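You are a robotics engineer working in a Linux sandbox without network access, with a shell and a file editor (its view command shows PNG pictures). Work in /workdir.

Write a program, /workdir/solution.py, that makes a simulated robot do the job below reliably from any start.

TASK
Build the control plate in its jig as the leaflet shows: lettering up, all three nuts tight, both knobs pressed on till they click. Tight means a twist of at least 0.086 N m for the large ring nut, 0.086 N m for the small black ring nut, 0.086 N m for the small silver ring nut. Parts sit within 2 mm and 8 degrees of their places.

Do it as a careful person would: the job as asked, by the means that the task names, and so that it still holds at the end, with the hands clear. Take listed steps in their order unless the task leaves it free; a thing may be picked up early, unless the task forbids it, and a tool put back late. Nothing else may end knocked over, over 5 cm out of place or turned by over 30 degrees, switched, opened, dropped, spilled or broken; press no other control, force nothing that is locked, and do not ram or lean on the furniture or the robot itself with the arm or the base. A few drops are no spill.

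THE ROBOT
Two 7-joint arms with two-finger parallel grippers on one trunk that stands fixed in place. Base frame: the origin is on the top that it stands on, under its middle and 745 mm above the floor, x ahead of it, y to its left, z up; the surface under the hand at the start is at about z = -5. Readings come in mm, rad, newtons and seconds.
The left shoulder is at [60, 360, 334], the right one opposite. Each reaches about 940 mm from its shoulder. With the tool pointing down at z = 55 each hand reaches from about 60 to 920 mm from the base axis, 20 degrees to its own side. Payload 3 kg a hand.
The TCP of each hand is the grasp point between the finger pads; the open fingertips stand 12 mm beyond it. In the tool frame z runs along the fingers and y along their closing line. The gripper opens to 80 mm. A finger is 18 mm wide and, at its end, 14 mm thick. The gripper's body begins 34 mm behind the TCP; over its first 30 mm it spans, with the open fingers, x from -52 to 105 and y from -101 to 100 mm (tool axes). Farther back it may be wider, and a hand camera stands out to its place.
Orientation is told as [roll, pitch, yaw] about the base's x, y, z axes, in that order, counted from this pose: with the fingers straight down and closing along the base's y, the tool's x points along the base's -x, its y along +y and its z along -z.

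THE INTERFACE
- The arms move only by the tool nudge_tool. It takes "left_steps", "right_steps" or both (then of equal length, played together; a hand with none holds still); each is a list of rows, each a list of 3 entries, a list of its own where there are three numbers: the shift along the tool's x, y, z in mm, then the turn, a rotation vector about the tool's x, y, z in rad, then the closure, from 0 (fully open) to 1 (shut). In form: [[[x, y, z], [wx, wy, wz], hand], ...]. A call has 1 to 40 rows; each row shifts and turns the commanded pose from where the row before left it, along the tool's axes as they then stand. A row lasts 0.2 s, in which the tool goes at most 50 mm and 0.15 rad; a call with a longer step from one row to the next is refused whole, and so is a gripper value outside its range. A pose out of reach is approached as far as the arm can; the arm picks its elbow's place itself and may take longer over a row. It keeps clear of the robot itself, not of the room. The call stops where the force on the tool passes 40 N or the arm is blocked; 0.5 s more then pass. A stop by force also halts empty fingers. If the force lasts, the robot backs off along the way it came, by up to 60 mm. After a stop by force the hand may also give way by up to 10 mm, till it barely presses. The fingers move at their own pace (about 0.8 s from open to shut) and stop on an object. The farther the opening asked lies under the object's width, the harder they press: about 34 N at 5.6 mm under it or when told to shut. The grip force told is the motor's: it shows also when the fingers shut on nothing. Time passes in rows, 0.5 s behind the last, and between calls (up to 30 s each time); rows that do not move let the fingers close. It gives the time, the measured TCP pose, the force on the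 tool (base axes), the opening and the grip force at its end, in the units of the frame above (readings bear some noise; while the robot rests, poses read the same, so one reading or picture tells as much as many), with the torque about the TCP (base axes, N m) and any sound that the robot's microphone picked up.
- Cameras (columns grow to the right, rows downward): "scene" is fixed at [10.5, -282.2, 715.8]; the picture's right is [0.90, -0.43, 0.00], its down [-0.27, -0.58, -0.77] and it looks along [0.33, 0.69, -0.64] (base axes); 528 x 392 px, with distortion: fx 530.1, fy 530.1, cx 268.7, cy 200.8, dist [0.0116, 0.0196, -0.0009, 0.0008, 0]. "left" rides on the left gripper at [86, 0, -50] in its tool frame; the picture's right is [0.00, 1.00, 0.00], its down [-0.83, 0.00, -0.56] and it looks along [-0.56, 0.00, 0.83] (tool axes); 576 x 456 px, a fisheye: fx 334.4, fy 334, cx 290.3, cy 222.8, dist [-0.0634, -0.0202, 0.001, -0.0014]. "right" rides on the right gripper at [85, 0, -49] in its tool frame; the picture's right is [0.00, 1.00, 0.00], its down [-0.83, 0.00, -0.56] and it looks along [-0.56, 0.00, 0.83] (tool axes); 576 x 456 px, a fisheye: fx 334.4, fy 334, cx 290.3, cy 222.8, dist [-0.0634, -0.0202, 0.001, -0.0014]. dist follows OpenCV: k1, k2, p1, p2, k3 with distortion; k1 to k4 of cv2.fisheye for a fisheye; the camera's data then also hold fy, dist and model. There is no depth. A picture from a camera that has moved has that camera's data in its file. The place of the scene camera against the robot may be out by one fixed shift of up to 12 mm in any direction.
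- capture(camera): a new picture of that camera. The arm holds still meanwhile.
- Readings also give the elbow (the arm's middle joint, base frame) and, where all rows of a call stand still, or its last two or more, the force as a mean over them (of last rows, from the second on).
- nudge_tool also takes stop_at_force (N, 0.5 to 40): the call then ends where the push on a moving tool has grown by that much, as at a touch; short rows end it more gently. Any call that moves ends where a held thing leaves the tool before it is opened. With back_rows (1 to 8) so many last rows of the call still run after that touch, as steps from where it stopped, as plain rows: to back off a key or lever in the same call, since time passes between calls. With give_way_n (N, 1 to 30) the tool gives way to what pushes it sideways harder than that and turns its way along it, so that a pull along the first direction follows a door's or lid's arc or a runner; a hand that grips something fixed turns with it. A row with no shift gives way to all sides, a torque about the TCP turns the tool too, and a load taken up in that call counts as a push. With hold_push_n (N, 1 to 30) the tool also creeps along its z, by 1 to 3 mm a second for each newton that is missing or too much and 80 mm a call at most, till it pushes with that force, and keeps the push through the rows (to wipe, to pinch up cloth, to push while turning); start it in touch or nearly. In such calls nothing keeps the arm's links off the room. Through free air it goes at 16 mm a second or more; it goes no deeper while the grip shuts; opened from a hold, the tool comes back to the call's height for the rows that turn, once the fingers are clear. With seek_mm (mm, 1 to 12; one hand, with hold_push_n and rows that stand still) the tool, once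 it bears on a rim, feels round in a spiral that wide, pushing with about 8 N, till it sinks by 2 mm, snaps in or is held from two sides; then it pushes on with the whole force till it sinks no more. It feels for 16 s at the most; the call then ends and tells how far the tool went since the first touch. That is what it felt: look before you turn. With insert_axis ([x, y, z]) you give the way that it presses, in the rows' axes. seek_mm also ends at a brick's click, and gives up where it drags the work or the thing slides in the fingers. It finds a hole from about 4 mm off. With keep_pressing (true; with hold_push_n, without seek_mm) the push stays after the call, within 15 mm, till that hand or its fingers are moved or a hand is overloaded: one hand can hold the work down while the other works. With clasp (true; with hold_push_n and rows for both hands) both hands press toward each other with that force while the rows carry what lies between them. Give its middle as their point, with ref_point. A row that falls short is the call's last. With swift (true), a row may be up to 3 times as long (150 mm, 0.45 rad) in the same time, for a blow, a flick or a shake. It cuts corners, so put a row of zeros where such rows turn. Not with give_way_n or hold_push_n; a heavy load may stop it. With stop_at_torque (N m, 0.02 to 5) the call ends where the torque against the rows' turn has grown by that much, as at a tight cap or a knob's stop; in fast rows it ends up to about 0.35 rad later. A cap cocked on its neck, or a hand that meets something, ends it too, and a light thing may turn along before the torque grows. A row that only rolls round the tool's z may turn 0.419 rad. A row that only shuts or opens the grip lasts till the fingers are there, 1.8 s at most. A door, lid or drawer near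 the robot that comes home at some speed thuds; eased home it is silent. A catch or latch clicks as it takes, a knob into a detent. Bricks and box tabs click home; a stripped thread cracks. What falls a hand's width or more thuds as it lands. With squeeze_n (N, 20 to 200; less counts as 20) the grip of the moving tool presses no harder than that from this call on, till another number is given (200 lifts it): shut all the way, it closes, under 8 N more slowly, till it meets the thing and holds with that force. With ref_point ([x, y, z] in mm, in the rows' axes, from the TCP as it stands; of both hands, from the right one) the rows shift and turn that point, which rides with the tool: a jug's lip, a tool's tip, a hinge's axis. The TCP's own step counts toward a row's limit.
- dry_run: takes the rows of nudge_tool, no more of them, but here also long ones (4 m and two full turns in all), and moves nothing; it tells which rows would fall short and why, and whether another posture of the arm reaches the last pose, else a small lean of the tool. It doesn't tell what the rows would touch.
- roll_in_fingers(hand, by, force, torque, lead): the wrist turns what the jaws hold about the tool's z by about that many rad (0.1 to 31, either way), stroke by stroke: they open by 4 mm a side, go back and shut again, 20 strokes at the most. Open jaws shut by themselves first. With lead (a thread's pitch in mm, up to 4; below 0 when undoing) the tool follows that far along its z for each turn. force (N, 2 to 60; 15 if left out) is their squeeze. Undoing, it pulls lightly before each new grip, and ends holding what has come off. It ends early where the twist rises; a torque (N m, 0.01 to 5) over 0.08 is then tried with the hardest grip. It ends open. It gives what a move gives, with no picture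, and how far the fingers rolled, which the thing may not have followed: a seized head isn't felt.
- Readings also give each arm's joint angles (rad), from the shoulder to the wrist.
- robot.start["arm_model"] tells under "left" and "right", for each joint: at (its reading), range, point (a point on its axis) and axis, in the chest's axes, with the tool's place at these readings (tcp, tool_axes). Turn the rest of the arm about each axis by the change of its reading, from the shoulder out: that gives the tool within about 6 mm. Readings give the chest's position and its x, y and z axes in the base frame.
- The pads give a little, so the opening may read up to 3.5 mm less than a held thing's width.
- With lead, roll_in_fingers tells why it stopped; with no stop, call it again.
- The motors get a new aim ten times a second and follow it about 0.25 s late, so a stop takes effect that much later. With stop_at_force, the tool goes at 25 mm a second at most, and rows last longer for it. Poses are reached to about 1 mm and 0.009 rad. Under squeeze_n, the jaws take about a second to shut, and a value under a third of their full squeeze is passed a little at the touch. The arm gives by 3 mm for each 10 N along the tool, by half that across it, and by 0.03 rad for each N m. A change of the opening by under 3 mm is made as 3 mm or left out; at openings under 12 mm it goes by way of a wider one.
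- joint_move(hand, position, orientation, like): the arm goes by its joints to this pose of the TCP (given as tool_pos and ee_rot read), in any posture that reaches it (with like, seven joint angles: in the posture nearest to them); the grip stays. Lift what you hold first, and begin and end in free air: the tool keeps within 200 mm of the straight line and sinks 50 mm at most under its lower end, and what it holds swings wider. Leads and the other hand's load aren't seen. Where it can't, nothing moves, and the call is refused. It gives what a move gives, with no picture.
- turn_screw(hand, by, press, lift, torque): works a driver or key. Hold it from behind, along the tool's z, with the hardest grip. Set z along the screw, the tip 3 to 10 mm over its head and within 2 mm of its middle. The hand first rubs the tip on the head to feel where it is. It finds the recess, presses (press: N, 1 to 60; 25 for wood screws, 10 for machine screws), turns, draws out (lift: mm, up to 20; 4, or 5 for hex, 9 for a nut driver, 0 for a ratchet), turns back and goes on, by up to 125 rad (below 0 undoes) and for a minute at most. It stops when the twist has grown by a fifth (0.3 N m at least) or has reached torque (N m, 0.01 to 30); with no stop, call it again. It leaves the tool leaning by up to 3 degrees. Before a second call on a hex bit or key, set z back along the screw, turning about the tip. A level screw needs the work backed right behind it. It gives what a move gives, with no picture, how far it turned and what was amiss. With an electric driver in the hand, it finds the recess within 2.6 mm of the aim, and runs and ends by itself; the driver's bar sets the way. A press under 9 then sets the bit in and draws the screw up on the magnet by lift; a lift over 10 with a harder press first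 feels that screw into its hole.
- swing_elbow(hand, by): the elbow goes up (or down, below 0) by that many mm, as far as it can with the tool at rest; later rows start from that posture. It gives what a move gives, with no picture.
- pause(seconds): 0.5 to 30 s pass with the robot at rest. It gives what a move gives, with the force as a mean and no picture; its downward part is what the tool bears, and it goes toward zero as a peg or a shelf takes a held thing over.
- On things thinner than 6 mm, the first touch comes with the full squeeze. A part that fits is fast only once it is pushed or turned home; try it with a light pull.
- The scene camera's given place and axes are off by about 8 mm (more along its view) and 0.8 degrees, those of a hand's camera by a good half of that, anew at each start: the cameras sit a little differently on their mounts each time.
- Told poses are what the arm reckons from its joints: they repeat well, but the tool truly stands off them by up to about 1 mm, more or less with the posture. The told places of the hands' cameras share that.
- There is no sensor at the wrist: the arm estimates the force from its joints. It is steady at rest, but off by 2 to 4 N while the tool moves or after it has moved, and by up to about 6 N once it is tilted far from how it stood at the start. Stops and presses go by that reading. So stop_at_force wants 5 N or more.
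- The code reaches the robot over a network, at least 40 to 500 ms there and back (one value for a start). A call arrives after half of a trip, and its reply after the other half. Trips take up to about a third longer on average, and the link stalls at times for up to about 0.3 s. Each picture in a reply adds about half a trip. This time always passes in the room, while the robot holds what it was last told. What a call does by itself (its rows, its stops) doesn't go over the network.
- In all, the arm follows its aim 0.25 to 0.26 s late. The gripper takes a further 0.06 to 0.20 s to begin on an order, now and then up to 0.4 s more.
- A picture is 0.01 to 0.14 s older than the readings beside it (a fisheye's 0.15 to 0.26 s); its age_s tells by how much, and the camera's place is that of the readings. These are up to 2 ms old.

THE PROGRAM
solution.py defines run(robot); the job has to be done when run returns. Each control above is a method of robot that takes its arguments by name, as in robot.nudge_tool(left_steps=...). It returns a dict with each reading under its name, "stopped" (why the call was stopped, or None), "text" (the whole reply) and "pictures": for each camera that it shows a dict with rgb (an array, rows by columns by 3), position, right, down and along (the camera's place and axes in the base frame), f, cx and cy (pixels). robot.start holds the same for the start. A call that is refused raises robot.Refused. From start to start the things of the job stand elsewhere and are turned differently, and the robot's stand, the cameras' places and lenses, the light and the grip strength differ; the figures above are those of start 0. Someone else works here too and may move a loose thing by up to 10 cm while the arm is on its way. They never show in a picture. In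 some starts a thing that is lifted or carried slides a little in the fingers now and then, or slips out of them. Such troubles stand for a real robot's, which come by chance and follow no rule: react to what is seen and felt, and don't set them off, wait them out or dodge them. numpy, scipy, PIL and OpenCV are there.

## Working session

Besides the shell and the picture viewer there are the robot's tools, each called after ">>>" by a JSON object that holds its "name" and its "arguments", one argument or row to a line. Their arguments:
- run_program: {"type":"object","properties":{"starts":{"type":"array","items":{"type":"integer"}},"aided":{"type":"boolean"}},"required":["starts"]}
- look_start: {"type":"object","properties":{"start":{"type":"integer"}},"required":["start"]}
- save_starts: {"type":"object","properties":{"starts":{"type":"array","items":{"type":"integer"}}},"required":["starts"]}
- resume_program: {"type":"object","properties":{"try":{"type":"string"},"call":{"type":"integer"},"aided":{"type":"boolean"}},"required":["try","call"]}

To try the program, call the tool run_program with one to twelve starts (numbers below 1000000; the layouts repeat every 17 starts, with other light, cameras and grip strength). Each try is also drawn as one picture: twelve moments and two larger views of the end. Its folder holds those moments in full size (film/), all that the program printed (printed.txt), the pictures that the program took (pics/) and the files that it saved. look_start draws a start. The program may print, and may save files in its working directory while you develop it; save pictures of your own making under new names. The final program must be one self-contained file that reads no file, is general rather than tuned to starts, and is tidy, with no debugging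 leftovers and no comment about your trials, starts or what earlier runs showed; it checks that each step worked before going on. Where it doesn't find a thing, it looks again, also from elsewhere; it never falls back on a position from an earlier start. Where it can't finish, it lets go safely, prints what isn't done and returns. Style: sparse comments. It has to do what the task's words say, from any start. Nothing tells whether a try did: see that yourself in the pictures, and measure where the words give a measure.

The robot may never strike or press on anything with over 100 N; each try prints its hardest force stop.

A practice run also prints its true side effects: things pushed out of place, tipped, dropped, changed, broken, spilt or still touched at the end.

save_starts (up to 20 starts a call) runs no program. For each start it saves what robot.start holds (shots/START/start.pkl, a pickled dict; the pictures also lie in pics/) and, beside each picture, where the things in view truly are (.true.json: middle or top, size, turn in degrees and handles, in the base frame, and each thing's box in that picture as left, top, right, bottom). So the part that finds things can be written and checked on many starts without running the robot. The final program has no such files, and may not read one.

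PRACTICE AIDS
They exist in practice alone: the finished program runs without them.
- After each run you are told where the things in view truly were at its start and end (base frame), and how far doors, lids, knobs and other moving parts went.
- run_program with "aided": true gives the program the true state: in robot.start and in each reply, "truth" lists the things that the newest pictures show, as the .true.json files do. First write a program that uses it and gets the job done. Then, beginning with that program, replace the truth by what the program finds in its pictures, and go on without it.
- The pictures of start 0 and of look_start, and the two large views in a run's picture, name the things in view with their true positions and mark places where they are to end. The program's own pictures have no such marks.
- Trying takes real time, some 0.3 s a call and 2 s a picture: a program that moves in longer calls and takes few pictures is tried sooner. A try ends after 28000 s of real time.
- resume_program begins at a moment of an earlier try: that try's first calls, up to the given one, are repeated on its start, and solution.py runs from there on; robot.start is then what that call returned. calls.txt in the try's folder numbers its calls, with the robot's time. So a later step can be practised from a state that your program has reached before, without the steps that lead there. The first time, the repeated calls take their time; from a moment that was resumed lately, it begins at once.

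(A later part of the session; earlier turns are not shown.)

```bash
cd /workdir && ls && wc -l src/*.py && cat src/p1.py
```

```text
__pycache__
b.sh
d.sh
dev
lg.sh
lr.sh
pics
r.sh
runs
shots
solution.py
src
start0
tmp
  295 src/p1.py
  237 src/p2.py
  176 src/p3.py
  190 src/p4.py
  196 src/p5.py
  164 src/p6.py
  380 src/p7.py
 1638 total
"""Builds the control plate in its jig with the left arm and its hand camera. Units: mm, rad, N."""
from collections import namedtuple
from contextlib import suppress
from copy import copy
from functools import lru_cache
from itertools import chain, islice, product
from operator import itemgetter

import cv2
import numpy as np
from scipy import ndimage
from scipy.sparse.csgraph import dijkstra
from scipy.spatial.transform import Rotation

PI = np.pi
norm = np.linalg.norm
first, second = itemgetter(0), itemgetter(1)


class Trouble(Exception):
    """A step did not work."""


class Lost(Trouble):
    """A step did not work, and trying again will not help."""


class OutOfReach(Trouble):
    """The arm cannot make a planned move."""


# ---------------------------------------------------------------- geometry

def rot(vector):
    return Rotation.from_rotvec(vector).as_matrix()


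def rotvec(R):
    return Rotation.from_matrix(R).as_rotvec()


def rz(a):
    c, s, o = np.cos(a), np.sin(a), np.zeros(np.shape(a))
    return np.stack([c, -s, o, s, c, o, o, o, o + 1], -1).reshape(o.shape + (3, 3))


def ry(a):
    c, s, o = np.cos(a), np.sin(a), np.zeros(np.shape(a))
    return np.stack([c, o, s, o, o + 1, o, -s, o, c], -1).reshape(o.shape + (3, 3))


def wrap(a, period=2 * PI):
    return (a + period / 2) % period - period / 2


def unit(v):
    return v / (norm(v, axis=-1, keepdims=True) + 1e-12)


def grid(*axes):
    return np.stack(np.meshgrid(*axes, indexing="ij"), -1).reshape(-1, len(axes)).astype(float)


def downward(yaw, lean=0.0):
    """Tool axes with the fingers down; a lean above 0 raises the camera's side."""
    return rz(yaw) @ ry(lean) @ np.diag([-1.0, 1.0, -1.0])


class Pose:
    def __init__(self, p=(0, 0, 0), R=None):
        self.p = np.array(p, float)
        self.R = np.eye(3) if R is None else R

    def __call__(self, points):
        return np.asarray(points, float) @ self.R.T + self.p

    def __matmul__(self, other):
        return Pose(self(other.p), self.R @ other.R)

    @property
    def inv(self):
        return Pose(-self.p @ self.R, self.R.T)

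    @property
    def yaw(self):
        return np.arctan2(self.R[1, 0], self.R[0, 0])

    @property
    def tilt(self):
        return np.arccos(np.clip(self.R[2, 2], -1, 1))

    def moved(self, shift, turn=(0, 0, 0)):
        return Pose(self.p + shift, rot(turn) @ self.R)

    def toward(self, other, share):
        return self.moved(share * (other.p - self.p), share * rotvec(other.R @ self.R.T))

    def apart(self, other):
        return max(norm(other.p - self.p), 80 * norm(rotvec(other.R @ self.R.T)))

    def raised(self, height):
        return self.moved([0, 0, height])


# ---------------------------------------------------------------- the arm's shape and postures

SHOULDER = np.array([60.0, 360.0, 334.0])
UPPER_ARM, FOREARM, WRIST = np.array([[82.5, 0, 316], [-82.5, 0, 384], [-88, 0, 207]])
LIMITS = np.array([[-2.862, -1.727, -2.862, 0.105, -2.862, -0.575, -3.647],
                   [2.862, 1.727, 2.862, 3.036, 2.862, 3.124, 2.076]])
WEIGHTS = np.array([1, 4, 1, 4, 4, 4, 4])
# Balls that cover the links: link, centre in the link's frame, radius.
BALLS = np.array([
    [0, 0, 0, -290, 70], [0, -60, 0, -284, 90], [0, 0, 0, -240, 69], [0, 0, 0, -195, 69],
    [1, 0, 65, 0, 64], [1, 0, 50, -50, 58], [1, 0, 15, -110, 57], [1, 0, 0, -170, 57],
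    [2, 0, -65, 0, 64], [2, 0, 0, 0, 60], [2, 0, -50, 50, 58], [2, 0, -15, 110, 57], [2, 0, 0, 170, 57],
    [3, -82, 0, -90, 58], [3, 0, -60, 0, 66], [4, 0, 60, 0, 66], [4, -82, 0, 90, 58],
    [5, 0, 0, -220, 58], [5, 0, -50, -170, 48], [5, 0, -85, -110, 32], [5, 0, -90, -60, 47], [5, 0, -76, 0, 63],
    [6, 0, 0, 0, 54], [6, -88, 0, -42, 52], [6, -88, 0, 15, 48],
    [7, 0, 0, -130, 47], [7, 0, 58, -125, 32], [7, -34, 0, -56, 22], [7, 91, 0, -60, 21], [7, 55, 0, -75, 15],
    *[[7, 0, y, z, 31] for y in (-72, -36, 0, 36, 72) for z in (-60, -90)]], float)
LINK, RADII = BALLS[:, 0].astype(int), BALLS[:, 4]
# Straight moves may come a little nearer to the robot itself than joint moves.
JOINT_SPARE, NUDGE_SPARE = 1.0, -4.0


def link_frames(q):
    """Axes and origins of the base and the seven links, for each row of joint angles."""
    R = [np.tile(np.eye(3), (len(q), 1, 1))]
    for i in range(7):
        R.append(R[-1] @ (ry(q[:, i]) if i % 2 else rz(-q[:, i])))
    shoulder = np.tile(SHOULDER, (len(q), 1))
    elbow = shoulder + R[3] @ UPPER_ARM
    wrist = elbow + R[4] @ FOREARM
    tcp = wrist + R[6] @ WRIST
    return np.stack(R, 1), np.stack([shoulder] * 3 + [elbow] * 2 + [wrist] * 2 + [tcp], 1)


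def tool_at(q):
    R, P = link_frames(q[None])
    return Pose(P[0, 7], R[0, 7])


def postures(pose):
    """All joint angles that reach a tool pose, evenly sampled."""
    q7 = np.linspace(*LIMITS[:, 6], 700)
    R6 = pose.R @ rz(q7)
    v = SHOULDER - pose.p + R6 @ WRIST
    a, b = norm(UPPER_ARM), norm(FOREARM)
    found = []
    with np.errstate(invalid="ignore"):
        q4 = np.arccos(((v ** 2).sum(1) - a * a - b * b) / (2 * a * b)) + np.arccos(UPPER_ARM @ FOREARM / a / b)
        v4 = -ry(-q4) @ UPPER_ARM - FOREARM
        v6 = np.einsum("nij,ni->nj", R6, v)
        for side in (1, -1):
            q6 = wrap(side * np.arccos(v4[:, 2] / np.hypot(v6[:, 0], v6[:, 2])) - np.arctan2(v6[:, 0], v6[:, 2]))
            v5 = np.einsum("nij,nj->ni", ry(q6), v6)
            q5 = wrap(np.arctan2(v5[:, 1], v5[:, 0]) - np.arctan2(v4[:, 1], v4[:, 0]))
            R3 = R6 @ (ry(q4) @ rz(-q5) @ ry(q6)).transpose(0, 2, 1)
            for s in (1, -1):
                found.append(np.stack([-np.arctan2(s * R3[:, 1, 2], s * R3[:, 0, 2]), s * np.arccos(R3[:, 2, 2]),
                                       -np.arctan2(s * R3[:, 2, 1], -s * R3[:, 2, 0]), q4, q5, q6, q7], 1))
    q = np.vstack(found)
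    q = q[((q > LIMITS[0]) & (q < LIMITS[1])).all(1)]
    run = np.cumsum(np.sqrt(np.diff(q, axis=0, prepend=q[:1]) ** 2 @ WEIGHTS))
    return q[np.unique(run // 0.2, return_index=True)[1]]


def ball_centres(q):
    R, P = link_frames(q)
    return P[:, LINK] + np.einsum("nkij,kj->nki", R[:, LINK], BALLS[:, 1:4])


def self_clearance(q):
    """Room to spare beyond the distance that the robot keeps from itself."""
    c, near, far = ball_centres(q), LINK <= 2, LINK >= 5
    kept = RADII[near, None] + RADII[far] + np.where(LINK[far] == 7, 42, 18)
    return (norm(c[:, near, None] - c[:, None, far], axis=-1) - kept).min((1, 2))


def jacobian(R, P):
    axes = np.stack([R[:, i + 1, :, 1] if i % 2 else -R[:, i + 1, :, 2] for i in range(7)], 1)
    return np.concatenate([np.cross(axes, P[:, 7:] - P[:, [0, 0, 0, 3, 5, 5, 7]]) / 300, axes], 2)


def drift(q, start, goal):
    """The postures that the arm takes by itself on a straight move, and whether they get there."""
    count = 2 + int(start.apart(goal) / 10)
    path = [q]
    for share in np.r_[1:count + 1, count, count] / count:
        pose, (R, P), step = start.toward(goal, share), link_frames(path[-1]), 0
        error = np.c_[(pose.p - P[:, 7]) / 300, rotvec(pose.R @ R[:, 7].transpose(0, 2, 1))]
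        J = jacobian(R, P)
        for _ in range(2):
            step = (J @ np.linalg.solve(J.transpose(0, 2, 1) @ J + 1e-4 * np.eye(6), error[..., None]))[..., 0]
            J = J * ((path[-1] + step > LIMITS[0]) & (path[-1] + step < LIMITS[1]))[..., None]
        path.append(np.clip(path[-1] + step, *LIMITS))
    return path, norm(error, axis=1) < 0.003


def hand_points(opening):
    """Points on the fingers and a little outside the gripper's body and its fittings, in the tool frame."""
    profile = [(0, 12), (7, 12), (14, 12), (0, 3), (15, 3), (0, -6), (16, -6), (8, -16), (22, -16), (27, -26)]
    fingers = [(x, s * (opening / 2 + y), z) for x in (-9, 0, 9) for s in (-1, 1) for y, z in profile]
    span = np.linspace(-104, 104, 15)
    return np.vstack([fingers, grid([-22, 0, 22], span, [-31]), grid([-34, 34], span, [-62, -95]),
                      grid([-55, -38], [-18, 0, 18], [-34, -54, -74]), grid([72, 90, 107], [-15, 0, 15], [-37, -64])])


class Room:
    """Boxes that the arm keeps clear of, and the height above which the hand travels."""

    def __init__(self):
        self.boxes, self.ceiling = {}, 270.0
        self.add("mast", Pose([0, 0, 0], ry(-0.18)), [-30, -35, 0], [30, 35, 1000])
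        self.add("mast foot", Pose(), [-70, -60, -20], [70, 60, 110])

    def add(self, name, pose, low, high):
        low, high = np.array(low, float), np.array(high, float)
        self.boxes[name] = (pose((low + high) / 2), pose.R, (high - low) / 2)

    def place(self, part, pose):
        corners = part.shape.corners
        for piece, points in (("body", corners[corners[:, 2] < 25]), ("stem", corners[corners[:, 2] >= 25])):
            self.boxes.pop((part.name, piece), None)
            if pose is not None and len(points):
                self.add((part.name, piece), pose, points.min(0) * [1, 1, 0], points.max(0))

    def distance(self, points, far=50.0):
        """How far each point is from the nearest box, up to far."""
        least, flat = np.full(points.shape[:-1], far), points.reshape(-1, 3)
        low, high = flat.min(0) - far, flat.max(0) + far
        centres, axes, halves = map(np.array, zip(*self.boxes.values()))
        reach = (np.abs(axes) * halves[:, None]).sum(2)
        for i in np.flatnonzero(((centres + reach > low) & (centres - reach < high)).all(1)):
            d = np.abs((points - centres[i]) @ axes[i]) - halves[i]
            least = np.minimum(least, norm(np.maximum(d, 0), axis=-1) + np.minimum(d.max(-1), 0))
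        return least

    def clear(self, points, poses, margin):
        """Whether points of the tool stay clear on the straight way through the poses."""
        places = [pose(points) for pose in poses]
        swept = [np.linspace(a, b, 2 + int(norm(b[0] - a[0]) / 9))[1:] for a, b in zip(places, places[1:])]
        return all(self.distance(p, margin + 1.0).min() >= margin for p in places[:1] + swept)

    def arm_clearance(self, q):
        links = (LINK >= 3) & (RADII > 31)
        return (self.distance(ball_centres(q)[:, links], 120.0) - RADII[links]).min(1)

    def strain(self, q, spare):
        """How awkward each posture is: near joint limits, itself, the room or a singularity."""
        def lack(value, enough):
            return np.maximum(0, 1 - value / enough) ** 2
        slack = np.minimum(q - LIMITS[0], LIMITS[1] - q)
        R, P = link_frames(q)
        elbow, dexterity = P[:, 3] - SHOULDER, np.linalg.svd(jacobian(R, P), compute_uv=False)[:, -1]
        own, free = self_clearance(q), self.arm_clearance(q)
        return (2 * lack(slack, np.array([.5, .4, .5, .25, .5, .4, .6])).sum(1) + 4 * lack(slack, 0.06).sum(1)
                + 4 * lack(own, 40) + lack(own, 4) + 6 * lack(free, 45) + 3 * lack(dexterity, 0.3)
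                + (elbow[:, 1] / 300) ** 2 + ((326 - elbow[:, 2]) / 300) ** 2
                + np.where((own < spare) | (free < 8), np.inf, 0))

    def effort(self, pose, spare=NUDGE_SPARE):
        q = postures(pose)
        return self.strain(q, spare).min() if len(q) else np.inf

    def ways_out(self, pose, points):
        """Ways of two straight legs from a pose up to where a joint move may begin or end."""
        rise = max(0, self.ceiling + 24 - pose(points)[:, 2].min())
        margin = min(0, self.distance(pose(points)).min() - 0.1)
        outward = unit((pose.p - SHOULDER) * [1, 1, 0])
        for shift in (0, 15, 30, -25, 50, -50, 80, 110):
            gate = pose.raised(rise).moved(shift * outward)
            if self.clear(points, [gate], 13) and self.effort(gate, 5) < np.inf:
                for knee in (pose.raised(rise * share) for share in (1, 0.5, 0.2, 0.05)):
                    if self.clear(points, [pose, knee, gate], margin) and self.effort(knee) < np.inf:
                        yield knee, gate

    def low_ways(self, start, end, points):
        """Ways between two poses in short legs that stay just above the work, each with a cost for its detour."""
        swing = rotvec(end.R @ start.R.T)
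        outward = unit(((start.p + end.p) / 2 - SHOULDER) * [1, 1, 0])
        turns = [swing] + [swing - 2 * PI * unit(swing)] * bool(abs(swing[2]) > 1.2 and abs(unit(swing)[2]) > 0.99)
        for bow, (early, late), turn in product((0, 40, -40, 90), ((0, 1), (0.45, 1), (0.3, 0.7)), turns):
            t = np.linspace(0, 1, 101)
            p = start.p + np.outer(t, end.p - start.p) * [1, 1, 0] + np.outer(np.sin(PI * t), bow * outward)
            share = np.clip((t - early) / (late - early), 0, 1)
            run = np.r_[0, np.cumsum(np.hypot(norm(np.diff(p, axis=0), axis=1) / 50, np.diff(share) * norm(turn) / 0.5))]
            stops = np.searchsorted(run, np.linspace(0, run[-1], 2 + int(run[-1])))
            poses = [Pose(p[i], rot(turn * share[i]) @ start.R) for i in stops]
            rises = [next((rise for rise in range(0, 120, 7) if self.clear(points, [a.raised(rise), b.raised(rise)], 9)), None)
                     for a, b in zip(poses, poses[1:])]
            if None not in rises:
                rises = np.maximum.accumulate(rises + [end.p[2] - start.p[2]])
                yield abs(bow) / 60 + early + 0.3 * norm(turn), [pose.raised(rise) for pose, rise in zip(poses, rises)]
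```

```bash
cd /workdir && cat src/p2.py
```

```text
# ---------------------------------------------------------------- moving

NOTHING = np.zeros((0, 3))


def rows_between(start, goal, closure, step, turn=0.13):
    w = rotvec(start.R.T @ goal.R)
    n = int(np.clip(np.ceil(max(norm(goal.p - start.p) / step, norm(w) / turn)), 1, 40))
    return [[((goal.p - start.p) / n @ start.R @ rot(w * i / n)).tolist(), (w / n).tolist(), closure]
            for i in range(n)]


def told_pose(reply, hand):
    return Pose(reply[hand + "_tool_pos"], Rotation.from_euler("xyz", reply[hand + "_ee_rot"]).as_matrix() @ downward(0))


def hops(a, b):
    """The costs of the small changes of posture from each of a to each of b; infinite for large ones."""
    gap = (a[:, None] - b) ** 2 @ WEIGHTS
    return np.where(gap < 0.6, 2.5 * gap + 0.4, np.inf)


def swings(q):
    return hops(q, q) + np.where(self_clearance(q) < JOINT_SPARE, np.inf, 0)


def trail(before, node):
    """The nodes on a shortest way, without the first."""
    return trail(before, before[node]) + [node] if before[node] >= 0 else []


class Arm:
    def __init__(self, robot, room):
        self.robot, self.room = robot, room
        self.closure = float(np.clip(1 - robot.start["left_opening"] / 80, 0, 1))
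        self.load, self.taken_at = NOTHING, None
        self.sounds = ""
        self.note(robot.start)

    def note(self, reply, goal=None):
        """Takes over the readings. Rows add to the commanded pose, so that is tracked as the aim."""
        slipped = len(self.load) and abs(reply["left_opening"] - self.opening) > 1.8
        self.pose = told_pose(reply, "left")
        self.q = np.array(reply["left_joint angles"])
        self.opening = reply["left_opening"]
        self.sounds += str(reply.get("heard") or "")
        self.aim = self.pose
        if goal is not None and not reply["stopped"] and norm(goal.p - self.pose.p) < 2:
            self.aim = goal.toward(self.pose, 0.4)
        if slipped:
            raise Trouble("a part slipped in the fingers")
        return reply["stopped"] or ""

    @property
    def points(self):
        return np.vstack([hand_points(self.opening), self.load])

    def nudge(self, rows, goal=None, **options):
        return self.note(self.robot.nudge_tool(left_steps=rows, **options), goal)

    def still(self, count=1):
        return [[[0, 0, 0], [0, 0, 0], self.closure]] * count

    def jaws(self, opening, squeeze=200):
        self.closure = float(1 - opening / 80)
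        self.nudge(self.still(2), self.aim, squeeze_n=squeeze)

    def joint_move(self, q, splits=3):
        goal = tool_at(q)
        try:
            reply = self.robot.joint_move(hand="left", position=goal.p.tolist(), like=q.tolist(),
                                          orientation=Rotation.from_matrix(goal.R @ downward(0)).as_euler("xyz").tolist())
        except self.robot.Refused:
            # With a load the robot refuses ways that tilt the tool much, but takes them in halves.
            return splits > 0 and self.joint_move((self.q + q) / 2, splits - 1) and self.joint_move(q, splits - 1)
        stopped = self.note(reply, goal)
        if stopped and "robot's body" not in stopped:
            raise Trouble("the arm was stopped")
        return not stopped

    def margins(self, q):
        """For each posture, the room to spare at the robot itself, round the arm, round the hand and under it."""
        R, P = link_frames(q)
        points = self.points @ R[:, 7].transpose(0, 2, 1) + P[:, 7:]
        return np.stack([self_clearance(q), self.room.arm_clearance(q), self.room.distance(points, 30.0).min(1),
                         points[..., 2].min(1) - self.room.ceiling], 1)

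    def outlook(self, poses):
        """The clear postures for the first pose, and what it costs to go on from each through the later poses."""
        q = postures(poses[0])
        cost = self.room.strain(q, NUDGE_SPARE) if len(q) else np.zeros(0)
        q, cost = q[cost < np.inf], cost[cost < np.inf]
        return q, cost + self.onward(q, poses)

    def onward(self, q, poses):
        if len(poses) < 2 or not len(q):
            return np.zeros(len(q))
        here, *poses = poses
        if here.apart(poses[0]) > 35:
            poses.insert(0, here.toward(poses[0], 1 / (1 + here.apart(poses[0]) // 35)))
        later, cost = self.outlook(poses)
        if not len(later):
            return np.full(len(q), np.inf)
        cost = (dijkstra(swings(later)) + cost).min(1)
        path, arrived = drift(q, here, poses[0])
        return (hops(path[-1], later) + cost).min(1) + 5 * (~arrived | np.isinf(self.room.strain(path[-1], NUDGE_SPARE)))

    def prospect(self, poses):
        """The cost of going from here through the poses, and the postures to swing the elbow through first."""
        q, cost = self.outlook([self.aim, *poses])
        now = np.minimum(self.room.strain(self.q[None], NUDGE_SPARE), 20) + self.onward(self.q[None], [self.aim, *poses])
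        q, cost = np.vstack([self.q, q]), np.r_[now, cost]
        swing, before = dijkstra(swings(q), indices=0, return_predecessors=True)
        return (swing + cost).min(), q[trail(before, (swing + cost).argmin())]

    def swivel(self, poses):
        """Swings the elbow, with the tool at rest, to suit the way ahead."""
        for q in self.prospect(poses)[1]:
            if not self.joint_move(q, 0):
                break

    def suits(self, goal):
        """Whether the postures that the arm takes by itself get it straight to a pose."""
        path, arrived = drift(self.q[None], self.aim, goal)
        spare = self.margins(np.vstack(path))[:, :2]
        return (arrived[0] and (spare >= np.minimum([NUDGE_SPARE, 8], spare[0]) - 2).all() and "fall short" not in
                self.robot.dry_run(left_steps=rows_between(self.aim, goal, self.closure, 12))["text"])

    def straight(self, poses, step, force):
        """Goes to the first pose, by halves where the elbow has to be swung on the way; tells whether it touched."""
        goal = poses[0]
        if not self.suits(goal):
            self.swivel(poses)
            if not self.suits(goal):
                if self.aim.apart(goal) < 7:
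                    raise OutOfReach("a straight move is out of reach")
                return self.straight([self.aim.toward(goal, 0.5), *poses], step, force) or self.straight(poses, step, force)
        stopped = self.nudge(rows_between(self.aim, goal, self.closure, step), goal, stop_at_force=force)
        if "blocked" in stopped or (not stopped and self.pose.apart(goal) > 3.2):
            raise OutOfReach("a straight move fell short")
        return bool(stopped)

    def line(self, goal, tolerance=1.5, guard=12):
        """Goes straight through free air."""
        if self.aim.apart(goal) > tolerance and self.straight([goal], 4, guard):
            raise Trouble("a straight move was stopped")

    def feel(self, goal, force=7):
        """Creeps toward a pose; tells whether something was touched."""
        return self.straight([goal], 1.2, force)

    def follow(self, way, later=()):
        self.swivel([*way, *later])
        for i, pose in enumerate(way, 1):
            if self.aim.apart(pose) > 1.5:
                self.line(pose)
                self.swivel([*way[i:], *later])

    def route(self, goal, rng, direct):
        """Joint waypoints to a posture, in short, clear legs; empty if there are none."""
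        ends = np.array([self.q, goal])
        need = np.minimum(self.margins(ends).min(0) - [1, 2, 1, 1], [6, 20, 18, 16])
        vias = self.q + rng.uniform(-0.2, 1.2, (500, 1)).clip(0, 1) * (goal - self.q)
        vias += rng.normal(size=vias.shape) * rng.uniform(0.05, 0.6, (500, 1)) * [1, .6, 1, .6, 1, .6, 1]
        lifts = [drift(end[None], tool_at(end), tool_at(end).raised(up))[0][-1] for end in ends for up in (30, 70)]
        vias = np.clip(np.vstack([vias, *lifts]), LIMITS[0] + 0.03, LIMITS[1] - 0.03)
        q = np.vstack([ends, vias[(self.margins(vias) >= need + 3).all(1)]])
        legs = norm(q[:, None] - q, axis=-1) ** 1.5 + 1
        legs[0, 1] = 1 if direct else np.inf

        def steps(a, b, size):
            return np.linspace(q[a], q[b], 2 + int(np.abs(q[a] - q[b]).max() / size))[1:]

        @lru_cache(None)
        def clear(a, b):
            return all((self.margins(steps(a, b, size)) >= need).all() for size in (0.25, 0.04))

        for _ in range(150):
            way = [0] + trail(dijkstra(legs, indices=0, return_predecessors=True)[1], 1)
            barred = next((leg for leg in zip(way, way[1:]) if not clear(*leg)), None)
            if barred is None:
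                return [stop for leg in zip(way, way[1:]) for stop in steps(*leg, 1.2)]
            legs[barred] = np.inf
        return []

    def travel(self, *poses):
        """Goes round all obstacles to the first pose, in a posture that suits the later ones too."""
        rng, tried = np.random.default_rng(0), []
        options, cost = self.outlook(poses)
        cost = cost / len(poses) + 0.07 * ((options - self.q) ** 2).sum(1)
        cost[self_clearance(options) < JOINT_SPARE] = np.inf
        for q in options[np.argsort(cost)[:np.isfinite(cost).sum()]]:
            if any(np.abs(q - other).max() < 0.3 for other in tried) or len(tried) > 4:
                continue
            tried.append(q)
            for direct in (True, False):
                route = self.route(q, rng, direct)
                if not route:
                    break
                if all(self.joint_move(via) for via in route):
                    return True
        return False

    def leave(self):
        """Rises to the height of travel, as far as the arm can."""
        if (self.margins(self.q[None]) < [JOINT_SPARE, -np.inf, 13, 14]).any():
            up = [self.aim.raised(max(0, self.room.ceiling + 24 - self.aim(self.points)[:, 2].min()))]
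            ways = islice(self.room.ways_out(self.aim, self.points), 12)
            with suppress(OutOfReach):
                self.follow(next((way for way in ways if self.prospect(way)[0] < np.inf), up))

    def visit(self, pose, *later, opening=None):
        """Comes down to a pose from above the work, in a posture that suits the later poses too."""
        self.leave()
        if opening is not None and abs(opening - self.opening) > 3:
            self.jaws(opening)
        for knee, gate in islice(self.room.ways_out(pose, self.points), 0, 9, 4):
            if self.travel(gate, knee, pose, *later):
                return self.follow([knee, pose], later)
        raise OutOfReach("the arm finds no way to %s" % pose.p.round())

    def low_way(self, start, later, points):
        """The low way from a pose to the later ones that suits the arm best; empty if there is none."""
        def cost(poses):
            return self.prospect(poses)[0] if start is self.aim else self.outlook(poses)[1].min(initial=np.inf)
        options = ((detour + cost(way + later) / 8, way) for detour, way in self.room.low_ways(start, later[0], points))
        return min(islice((o for o in options if o[0] < np.inf), 5), key=first, default=(0, []))[1]

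    def bring(self, pose, *later):
        """Goes low and slowly; goes over the top where that cannot be done."""
        way = self.low_way(self.aim, [pose, *later], self.points)
        with suppress(OutOfReach):
            if way:
                return self.follow(way + [pose], later)
        return self.visit(pose, *later)
```

```bash
cd /workdir && cat src/p5.py src/p6.py
```

```text
# ---------------------------------------------------------------- the kit

# A place to grip a part: its middle, the width there, the hand's yaws, how low the fingers may reach, and a cost.
Hold = namedtuple("Hold", "point width yaws floor cost")
ACROSS_X, ACROSS_Y, ANY_WAY = (PI / 2, -PI / 2), (0, PI), tuple(np.arange(24) * PI / 12)


class Part:
    """seat and home are in the jig's frame. From the height entry the part goes straight down to its seat, or to
    within slack of it where it is then screwed or pressed; proud is how far it still stands above the seat."""

    def __init__(self, name, colour, shape, seat, entry, holds, home=None):
        self.name, self.colour, self.shape, self.entry, self.holds = name, colour, shape, entry, holds
        self.seat, self.home = Pose(seat), home and Pose(home)
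        self.kind = name.split()[-1]
        self.round = self.kind in ("nut", "knob")
        self.period = {"pot": 2 * PI, "plate": 2 * PI, "switch": PI}.get(self.kind, 0.1)
        self.slack = {"nut": 7.0, "knob": 4.0}.get(self.kind, 3.2)
        self.stature = np.minimum(shape.middle, 12)
        self.pose = self.last_seen = self.proud = None
        self.barred = []

    def freedom(self, spread):
        return np.multiply(spread, [1] * 5 + [not self.round])

    def rest(self, R):
        """The part turned so, centred on the origin and touching the plane there."""
        return Pose([*-(R @ self.shape.middle)[:2], -(self.shape.corners @ R[2]).min()], R)

    def rests(self):
        """The ways that the part can stand or lie."""
        standing = [rz(yaw) for yaw in np.arange(0, self.period, PI / (36 if self.kind == "plate" else 12))]
        lying = [rz(yaw) @ ry(PI / 2) @ rz(roll) for yaw in ANY_WAY for roll in np.arange(0, self.period, PI / 2)]
        return [self.rest(R) for R in standing + lying * (self.kind != "plate")]

    def attitudes(self):
        """All the ways that the part may lean."""
        if self.kind == "plate":
            return [rz(yaw) @ rot([a, b, 0]) for yaw, a, b in grid(np.r_[:2 * PI:0.14], [-.4, 0, .4], [-.3, 0, .3])]
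        return [rz(yaw) @ ry(tilt) @ rz(roll) for tilt in np.r_[0.17:PI / (2 if self.kind == "nut" else 1):0.35]
                for yaw in np.r_[:2 * PI:0.35 / np.sin(tilt)] for roll in np.r_[:self.period:PI / 4]]

    def turned(self, pose, yaw, roll):
        """A resting pose turned on the spot about the upright and about the part's own axis."""
        return self.rest(rz(yaw) @ pose.R @ rz(roll)).moved(pose.p - self.rest(pose.R).p)


def kit():
    """The parts in the leaflet's order."""
    def pot(colour, x):
        holds = [Hold((0, 0, 22), 17.6, ACROSS_X, 11, 0), Hold((0, 0, 31), 7.8, ANY_WAY, 25.4, 1.5),
                 Hold((0, -3, 21), 23.5, ACROSS_Y, 11, 3), Hold((0, 0, 40), 6, ANY_WAY, 33.4, 6)]
        return Part(colour + " pot", colour, pot_shape(colour), (x, 0, POCKET_FLOOR), JIG_TOP, holds)

    def nut(name, colour, radius, x, home):
        return Part(name, colour, nut_shape(radius, colour), (x, 0, 36.7), 63 if x < 0 else 55,
                    [Hold((0, 0, 5), 2 * radius, ANY_WAY, 1, 0)], (home, -45, POST))

    def knob(colour, x, home):
        return Part(colour + " knob", colour, knob_shape(colour), (x, 0, 44.3), 55,
                    [Hold((0, 0, 9), 19.5, ANY_WAY, -3, 0)], (home, 40, POST))

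    return [Part("toggle switch", "cream", switch_shape(), (-PITCH, 0, POCKET_FLOOR), JIG_TOP,
                 [Hold((0, 0, 22), 13, ACROSS_Y, 11, 0), Hold((0, 0, 22), 16.5, ACROSS_X, 11, 0.5),
                  Hold((0, 0, 31), 11.3, ANY_WAY, 25.5, 1.5)], (-245, -50, 0)),
            pot("blue", 0), pot("green", PITCH),
            Part("plate", "brass", plate_shape(), (0, 0, 34.7), 63,
                 [Hold((x, 0, z), 35.8, ACROSS_Y, -6, (x / 40) ** 2 + 2 * (z - 1))
                  for x in (0, -10, 10, -44, 44, -54, 54, -63, 63) for z in (1, 3.6)], (-199, 50.5, POST)),
            nut("large nut", "silver", 9.17, -PITCH, 140), nut("black nut", "black", 7.17, 0, 192),
            nut("silver nut", "silver", 7.17, PITCH, 244), knob("black", 0, 170), knob("cream", PITCH, 226)]


# ---------------------------------------------------------------- planning

# tool is the hand's pose in the part's frame, and clear its pose when drawn back from the part.
Grip = namedtuple("Grip", "cost tool clear width")
Transfer = namedtuple("Transfer", "cost grip goal height final")
PAD_POINTS = np.array([(x, 0, z) for z in (6, 7, 8, 8.7) for x in (0, -2.5, 2.5, -5, 5)])
GAP, LIFT, STROKE_STEP, INVERTED = 13.0, 14.0, PI / 12, -0.4


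class Planner:
    """Finds the next transfer of a part: to its seat, or to a place where it can be gripped anew."""

    def __init__(self, room, jig, part):
        self.room, self.jig, self.part, self.known = room, jig, part, {}

    def effort(self, pose):
        key = tuple(np.r_[pose.p, 100 * pose.R.ravel()].round())
            barred = any(norm(pose.p - bad.p) < 12 and norm(pose.R - bad.R) < 0.2 for bad in self.part.barred)
            self.known[key] = np.inf if barred else self.room.effort(pose)

    def grips(self, pose):
        """The ways to grip the part as it rests, the best first."""
        up, shape, found = pose.R[2], self.part.shape, []
        leans = np.radians(np.r_[-50:51:10, 55:71:2.5] if up[2] > 0.97 else np.r_[-180:180:5])
        for hold in self.part.holds[:1 if up[2] < INVERTED else None]:
            tips = grid([-9, 9], np.outer([-0.5, 0.5], hold.width + np.array([0, GAP, GAP + 28])).ravel(), [12])
            body = hand_points(hold.width)[60:]
            rolled = abs(up[2]) < 0.8 and hold.yaws is ANY_WAY
            for yaw, lean in product(np.arctan2(up[1], up[0]) + np.array([0, PI]) if rolled else hold.yaws, leans):
                R = downward(yaw, lean)
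                if abs(up @ R[:, 1]) > 0.6 or up @ R[:, 2] > -0.3:
                    continue
                at = hold.point + (tips - PAD_POINTS[:, None]) @ R.T
                fits = (at[..., 2].min(1) > hold.floor - 0.01) | (up[2] < INVERTED)
                fits &= self.room.distance(pose(at), 1.0).min(1) > 0.2
                pad = PAD_POINTS[fits.argmax()]
                tool = Pose(hold.point - R @ pad, R)
                if fits.any() and not ((tool(body) > shape.low) & (tool(body) < shape.high)).all(1).any():
                    back = 20 - min(0, tool.inv(shape.corners)[:, 2].min())
                    cost = hold.cost + 6 * np.arccos(min(1, -up @ R[:, 2])) + 0.3 * (pad[2] - 6)
                    found.append(Grip(cost, tool, tool @ Pose([0, 0, -back]), hold.width))
        return sorted(found, key=first)

    def access(self, pose, grip, height):
        """The effort of taking or leaving the part at a pose; infinite where the hand has no room."""
        at, above, away = pose @ grip.tool, pose.raised(height) @ grip.tool, pose @ grip.clear
        if not (self.room.clear(hand_points(grip.width + GAP), [at, away], 0)
                and self.room.clear(hand_points(grip.width), [at, above], 0) and self.effort(at) < np.inf):
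            return np.inf
        return (self.effort(at) + self.effort(above) + self.effort(away)) / 3

    def has_ways(self, pose, grip, height):
        loaded = np.vstack([hand_points(grip.width), grip.tool.inv(self.part.shape.hull)])
        return (any(self.room.ways_out(pose @ grip.clear, hand_points(grip.width + GAP)))
                and any(self.room.ways_out(pose.raised(height) @ grip.tool, loaded)))

    def stroke(self, tool):
        """How far the hand can turn clockwise from a pose, and the effort of it."""
        efforts = [self.effort(tool @ Pose(R=rz(k * STROKE_STEP))) for k in range(1, 10)]
        steps = next((k for k, effort in enumerate(efforts) if effort == np.inf), len(efforts))
        return steps * STROKE_STEP, (sum(efforts[:steps]) + 30 * (len(efforts) - steps)) / len(efforts)

    def turns(self, tool):
        """The hand's poses while it works on the seated part."""
        stroke = self.stroke(tool)[0] if self.part.kind == "nut" else 0
        return [tool @ Pose(R=rz(a)) for a in np.arange(0, stroke + 0.01, 3 * STROKE_STEP)]

    def transfers(self, pose, goals, height, final):
        for grip in self.grips(pose):
            screwed = final and self.part.kind == "nut"
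            taking = np.inf if screwed and grip.tool.R[2, 2] > -0.999 else self.access(pose, grip, LIFT)
            for cost, goal in goals if taking < np.inf else []:
                cost += grip.cost + taking + self.access(self.jig @ goal, grip, height)
                if cost < np.inf:
                    cost += 0.4 * norm(rotvec(self.jig.R @ goal.R @ pose.R.T))
                    cost += 2 * self.stroke(self.jig @ goal @ grip.tool)[1] if screwed else 0
                    yield Transfer(cost, grip, goal, height, final)

    def best(self, pose, goals, height, final, count, regrips=None):
        """The cheapest transfer; with regrips, one after which the seat is reached with so many more."""
        options = sorted(islice(self.transfers(pose, goals, height, final), count), key=first)
        for t in options[:25]:
            if (self.has_ways(pose, t.grip, LIFT) and self.has_ways(self.jig @ t.goal, t.grip, height)
                    and (regrips is None or self.plan(self.jig @ t.goal, regrips, 6))):
                return t
        return None

    def spots(self, start, rest, on_jig=False):
        """Free places on the board or the jig to set the part down, with their costs."""
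        points = grid(np.r_[-240:241:10], np.r_[-70:71:10], [0])
        if on_jig:
            points = np.vstack([grid([-78, -26, 26, 78], [-23, 0, 23], [JIG_TOP]), grid([-PITCH, 0, PITCH], [23], [JIG_TOP])])
        around = rest(self.part.shape.hull)
        radius = norm(around[:, :2], axis=1).max() + 4
        ring = grid(np.linspace(-radius, radius, 7), np.linspace(-radius, radius, 7), [2, 12])
        points = points[self.room.distance(self.jig(points[:, None] + ring)).min(1) > 1]
        if rest.R[2] @ start.R[2] > 0.99:
            points = points[norm(self.jig(points) - start(self.part.shape.middle), axis=1) > 40]
        if not len(points):
            return []
        cost = (np.abs(norm((self.jig(points) - SHOULDER)[:, :2], axis=1) - 340) / 100
                + norm(self.jig(points) - start.p, axis=1) / 300 - self.room.distance(self.jig(points + [0, 0, 30])) / 10)
        chosen = []
        for i in np.argsort(cost):
            if on_jig or (len(chosen) < 4 and all(norm(points[i] - points[k]) > 35 for k in chosen)):
                chosen.append(i)
        return [(cost[i], Pose(points[i], rz(yaw)) @ rest) for i in chosen for yaw in ANY_WAY[::2]]

    def plan(self, pose, regrips=2, count=400, to_seat=True):
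        part = self.part
        if pose.R[2, 2] < INVERTED:
            lying = [spot for roll in ANY_WAY[::6] for spot in self.spots(pose, part.rest(ry(PI / 2) @ rz(roll)))]
            return self.best(pose, lying, 10, False, 60) or self.best(pose, self.spots(pose, part.rest(pose.R)), 10, False, 60)
        seats = [(0, part.seat @ Pose(R=rz(yaw))) for yaw in (ANY_WAY if part.round else [0])]
        found = to_seat and self.best(pose, seats, part.entry + 7 - part.seat.p[2], True, count)
        stages = [(Pose(), False, 0), (Pose(), True, 0), (part.rest(pose.R), False, 1), (part.rest(pose.R), False, None)]
        for rest, on_jig, later in stages[:2 * regrips]:
            found = found or self.best(pose, self.spots(pose, rest, on_jig), 10, False, count // 3, later)
        return found


# ---------------------------------------------------------------- the workplace

LEVEL, RESTING, FREE = [5, 5, 5, 0, 0, 0.1], [4, 4, 0.5, 0.002, 0.002, 0.15], [6, 6, 6, 0.3, 0.3, 0.3]
GROUNDS = ["table", "board", "jig", ("plate", "body")]


class Bench:
    """What is known of the workplace."""

    def __init__(self):
        self.room, self.parts, self.jig, self.foot = Room(), kit(), None, None

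    def set_jig(self, jig):
        self.jig, self.room.ceiling = jig, jig.p[2] + 56
        boxes = {"table": ([-900, -900, -100], [900, 900, -BOARD_DROP]), "board": ([-280, -100, -30], [280, 100, 0]),
                 "jig": ([-90, -35, 0], [90, 35, JIG_TOP]), "end cleats": ([-99, -16, 0], [99, 16, 10]),
                 "left cleats": ([-86, -44, 0], [-58, 44, 10]), "right cleats": ([58, -44, 0], [86, 44, 10]),
                 "wall": ([-600, -900, -100], [-320, 900, 1500]), "next board": ([305, -100, -30], [900, 100, 30])}
        for name, (low, high) in boxes.items():
            self.room.add(name, jig, low, high)
        self.room.add("next leaflet", jig @ Pose([370, 150, -BOARD_DROP], LEAFLET_LEAN), [0, 0, 0], [450, 100, 300])
        for part in self.parts:
            if part.kind == "plate":
                for x in (-27, 27):
                    self.room.add("rail %d" % x, jig @ part.home, [x - 4, -22, -POST], [x + 4, 22, 0])
            elif part.round:
                r = part.shape.high[0] - 1.5
                self.room.add(part.name + " post", jig @ part.home, [-r, -r, -POST], [r, r, part.shape.middle[2]])

    def set_leaflet(self, foot):
        self.foot = foot
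        self.room.add("leaflet", foot @ Pose(R=LEAFLET_LEAN), [-216, -2, 0], [216, 100, 300])

    def set_part(self, part, pose):
        """Notes where a part rests; None while it is held or lost."""
        if part.pose is not None:
            part.last_seen = part.pose(part.shape.middle)
        part.pose = pose
        self.room.place(part, pose)

    def planner(self, part, *seated):
        """A planner for a part in a room without it, and with some others taken as seated."""
        room = copy(self.room)
        room.boxes = dict(room.boxes)
        for other in (*seated, part):
            room.place(other, None if other is part else self.jig @ other.seat)
        return Planner(room, self.jig, part)

    def gets_barred(self, part):
        """Whether the parts that are fitted earlier would leave hardly a way to take this one."""
        def ways(planner):
            return len(list(islice((g for g in planner.grips(part.pose) if planner.access(part.pose, g, LIFT) < np.inf), 5)))
        return ways(self.planner(part, *self.parts[:self.parts.index(part)])) < ways(self.planner(part))

    def on_ground(self, points):
        """Points dropped onto whatever broad thing lies under them."""
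        z = np.full(np.shape(points)[:-1], -np.inf)
        for name in set(GROUNDS) & set(self.room.boxes):
            centre, axes, half = self.room.boxes[name]
            over = (np.abs((points - centre) @ axes) < half)[..., :2].all(-1)
            z = np.where(over, np.maximum(z, centre[2] + half[2]), z)
        return np.concatenate([points[..., :2], z[..., None]], -1)

    def others(self, part=None):
        return [(other.shape, other.pose) for other in self.parts if other is not part and other.pose is not None]

    @staticmethod
    def spot_jig(view):
        poses = [Pose([300, 330, 9], rz(yaw - PI / 2)) for yaw in np.radians(np.r_[-24:25:3])]
        found = scan(view, JIG, poses, grid(np.r_[-120:121:4], np.r_[-220:221:4], [0]), 2.5)
        return max((fit(view, JIG, pose, [9, 9, 9, 0, 0, 0.1], (), (8, 5, 3, 2)) for _, pose in found[:3]),
                   key=second)

    def spot_leaflet(self, view):
        poses = [self.jig @ Pose([0, 170, -BOARD_DROP], rz(yaw) @ LEAFLET_LEAN) for yaw in np.radians(np.r_[-20:21])]
        shifts = grid(np.r_[-150:151:5], np.r_[-55:70:3], [0]) @ self.jig.R.T
        return scan(view, LEAFLET, poses, shifts, 2)[0][1] @ Pose(R=LEAFLET_LEAN.T)

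    def leads(self, view, part, near, radius, count):
        """Places near a point where something like the part shows, as (strength, place) pairs."""
        xs, ys = np.r_[-310:370:2], np.r_[-260:240:2]
        ground = self.on_ground(self.jig(grid(xs, ys, [0])))
        points = ground + part.stature
        scale, uv = view.focal[0] / norm(near - view.camera.p), view.project(points)
        blur = scale * (12 if part.kind == "plate" else part.shape.radius ** 0.5)
        heat = view.sample(uv.reshape(len(xs), -1, 2), cv2.GaussianBlur(view.salience(part.colour, scale * part.shape.high[0]), (0, 0), blur))
        free = view.inside(uv) & (self.room.distance(ground + [0, 0, 80], 3.0) > 2)
        free &= (self.foot.inv(points)[:, 1] < -3) | (abs(self.foot.inv(points)[:, 0]) > 215)
        for shape, pose in self.others(part) + [(finger_shape(view.opening), view.tool)]:
            eye = pose.inv(view.camera.p)
            rays = unit(pose.inv(points) - eye)
            close = norm(np.cross(rays, shape.middle - eye), axis=1) < shape.radius
            free[close] &= np.isinf(shape.cast(eye, rays[close])[0])
        heat *= heat == ndimage.maximum_filter(heat, 7)
        heat = heat.ravel() * free / (1 + (norm((points - near)[:, :2], axis=1) / radius) ** 2)
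        found = []
        for i in np.argsort(-heat)[:(heat > 0.25 * heat.max()).sum()]:
            if len(found) < count and all(norm((ground[i] - place)[:2]) > 0.6 * part.shape.radius for _, place in found):
                found.append((heat[i] / heat.max(), ground[i]))
        return found

    def recognise(self, view, part, place):
        """The resting pose near a place that suits a picture best, and its score."""
        scale, reach = view.focal[0] / norm(place - view.camera.p), 6 + part.shape.radius / 3
        step = max(1.0, 1.3 / scale, part.shape.radius / 40)
        span = np.arange(-reach, reach, step)
        shifts = self.on_ground(place + grid(span, span, [0])) - place
        found = scan(view, part.shape, [rest.moved(place) for rest in part.rests()], shifts, 0.7 * step * scale)
        return max((fit(view, part.shape, pose, RESTING, (), (4, 2.5, 2)) for _, pose in found[:6]), key=second)

    def identify(self, view, part, near):
        """Like recognise, but from close by and more exactly."""
        places = [place for _, place in self.leads(view, part, near, 15, 1)] + [self.on_ground(near)]
        fits = [self.refine(view, part, max((self.recognise(view, part, place) for place in places), key=second)[0])]
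        if part.home and norm((self.jig(part.home.p) - near)[:2]) < 20:
            fits.append(self.refine(view, part, self.jig @ part.home))
        return fits[-1] if fits[-1][1] > fits[0][1] - 0.05 else fits[0]

    def is_post(self, part, pose):
        """Whether a fit has taken one of the round parts' posts for the part."""
        off = {other: self.jig.inv(pose(part.shape.middle)) - other.home(other.shape.middle) for other in self.parts if other.round}
        return any(norm(d[:2]) < 9 and (other is not part or abs(d[2]) > 3 or pose.tilt > 0.3) for other, d in off.items())

    def resolve(self, views, part, near):
        """The pose near a point that suits two pictures best, however the part leans, and its score."""
        (view, other), shape, step = views, part.shape, 0.4 * part.shape.radius ** 0.5
        a, b = (unit((self.leads(v, part, near, 15, 1) or [(0, near)])[0][1] + part.stature - v.camera.p) for v in views)
        depth = np.linalg.lstsq(np.c_[a, -b], other.camera.p - view.camera.p, rcond=None)[0][0]
        middle = view.camera.p + a * np.clip(depth, *(norm(near - view.camera.p) + np.array([-45, 20])))
        poses, span = [Pose(middle - R @ shape.middle, R) for R in part.attitudes()], np.r_[-6:7] * step
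        found = scan(view, shape, poses, grid(span, span, [0]) @ view.camera.R.T, 1.4 * step)
        poses = [fit(view, shape, pose, FREE, (), (3 * step, 4, 2.5))[0] for _, pose in found[:40]]
        poses = [pose for _, pose in scan(other, shape, poses, np.outer(np.r_[-25:26], a), 2.5)[:10]]
        for _ in range(3):
            pose, score = max((fit(view, shape, pose, FREE, self.others(part), (9, 6, 4, 2.5, 2), also=[other])
                               for pose in poses), key=second)
            poses = [pose @ Pose(R=rz(roll)) for roll in np.r_[:part.period:PI / 6]]
        return pose, score

    def refine(self, view, part, pose):
        """The best fit near a resting pose, whichever side of the part shows, and its score."""
        span, fits = np.r_[-6:6.1:0.5], []
        for roll in np.arange(0, part.period, PI if part.kind == "plate" else PI / 2):
            poses = [part.turned(pose, yaw, roll) for yaw in ([0] if part.round else np.r_[-6:7:2] / part.shape.radius)]
            start = scan(view, part.shape, poses, grid(span, span, [0]), 1.5)[0][1]
            fits.append(fit(view, part.shape, start, part.freedom(RESTING), self.others(part), (4, 2.5, 2)))
        return max(fits + [fit(view, part.shape, pose, part.freedom(RESTING), self.others(part))], key=second)

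    def refit_jig(self, view, *held):
        """The jig as it shows from here, which takes out the arm's error in this posture."""
        jig, score = fit(view, JIG, self.jig, LEVEL, self.others() + list(held), (8, 5, 3, 2))
        if score < 0.4:
            raise Trouble("the jig is not where it was")
        return jig

    def over_seat(self, view, part):
        """The best fit on the part's way down to its seat, its score, and how far it has yet to go."""
        seat = self.refit_jig(view, (part.shape, self.jig @ part.seat)) @ part.seat
        others, spread = self.others(part) + [(JIG_BLOCK, self.jig)], part.freedom([.1, .1, 3, .01, .01, .02])
        pose, score = max((fit(view, part.shape, seat.raised(rise), spread, others, (5, 3, 2))
                           for rise in np.arange(0, part.slack + 1, 1.3)), key=second)
        return pose, score, pose.p[2] - seat.p[2]
```

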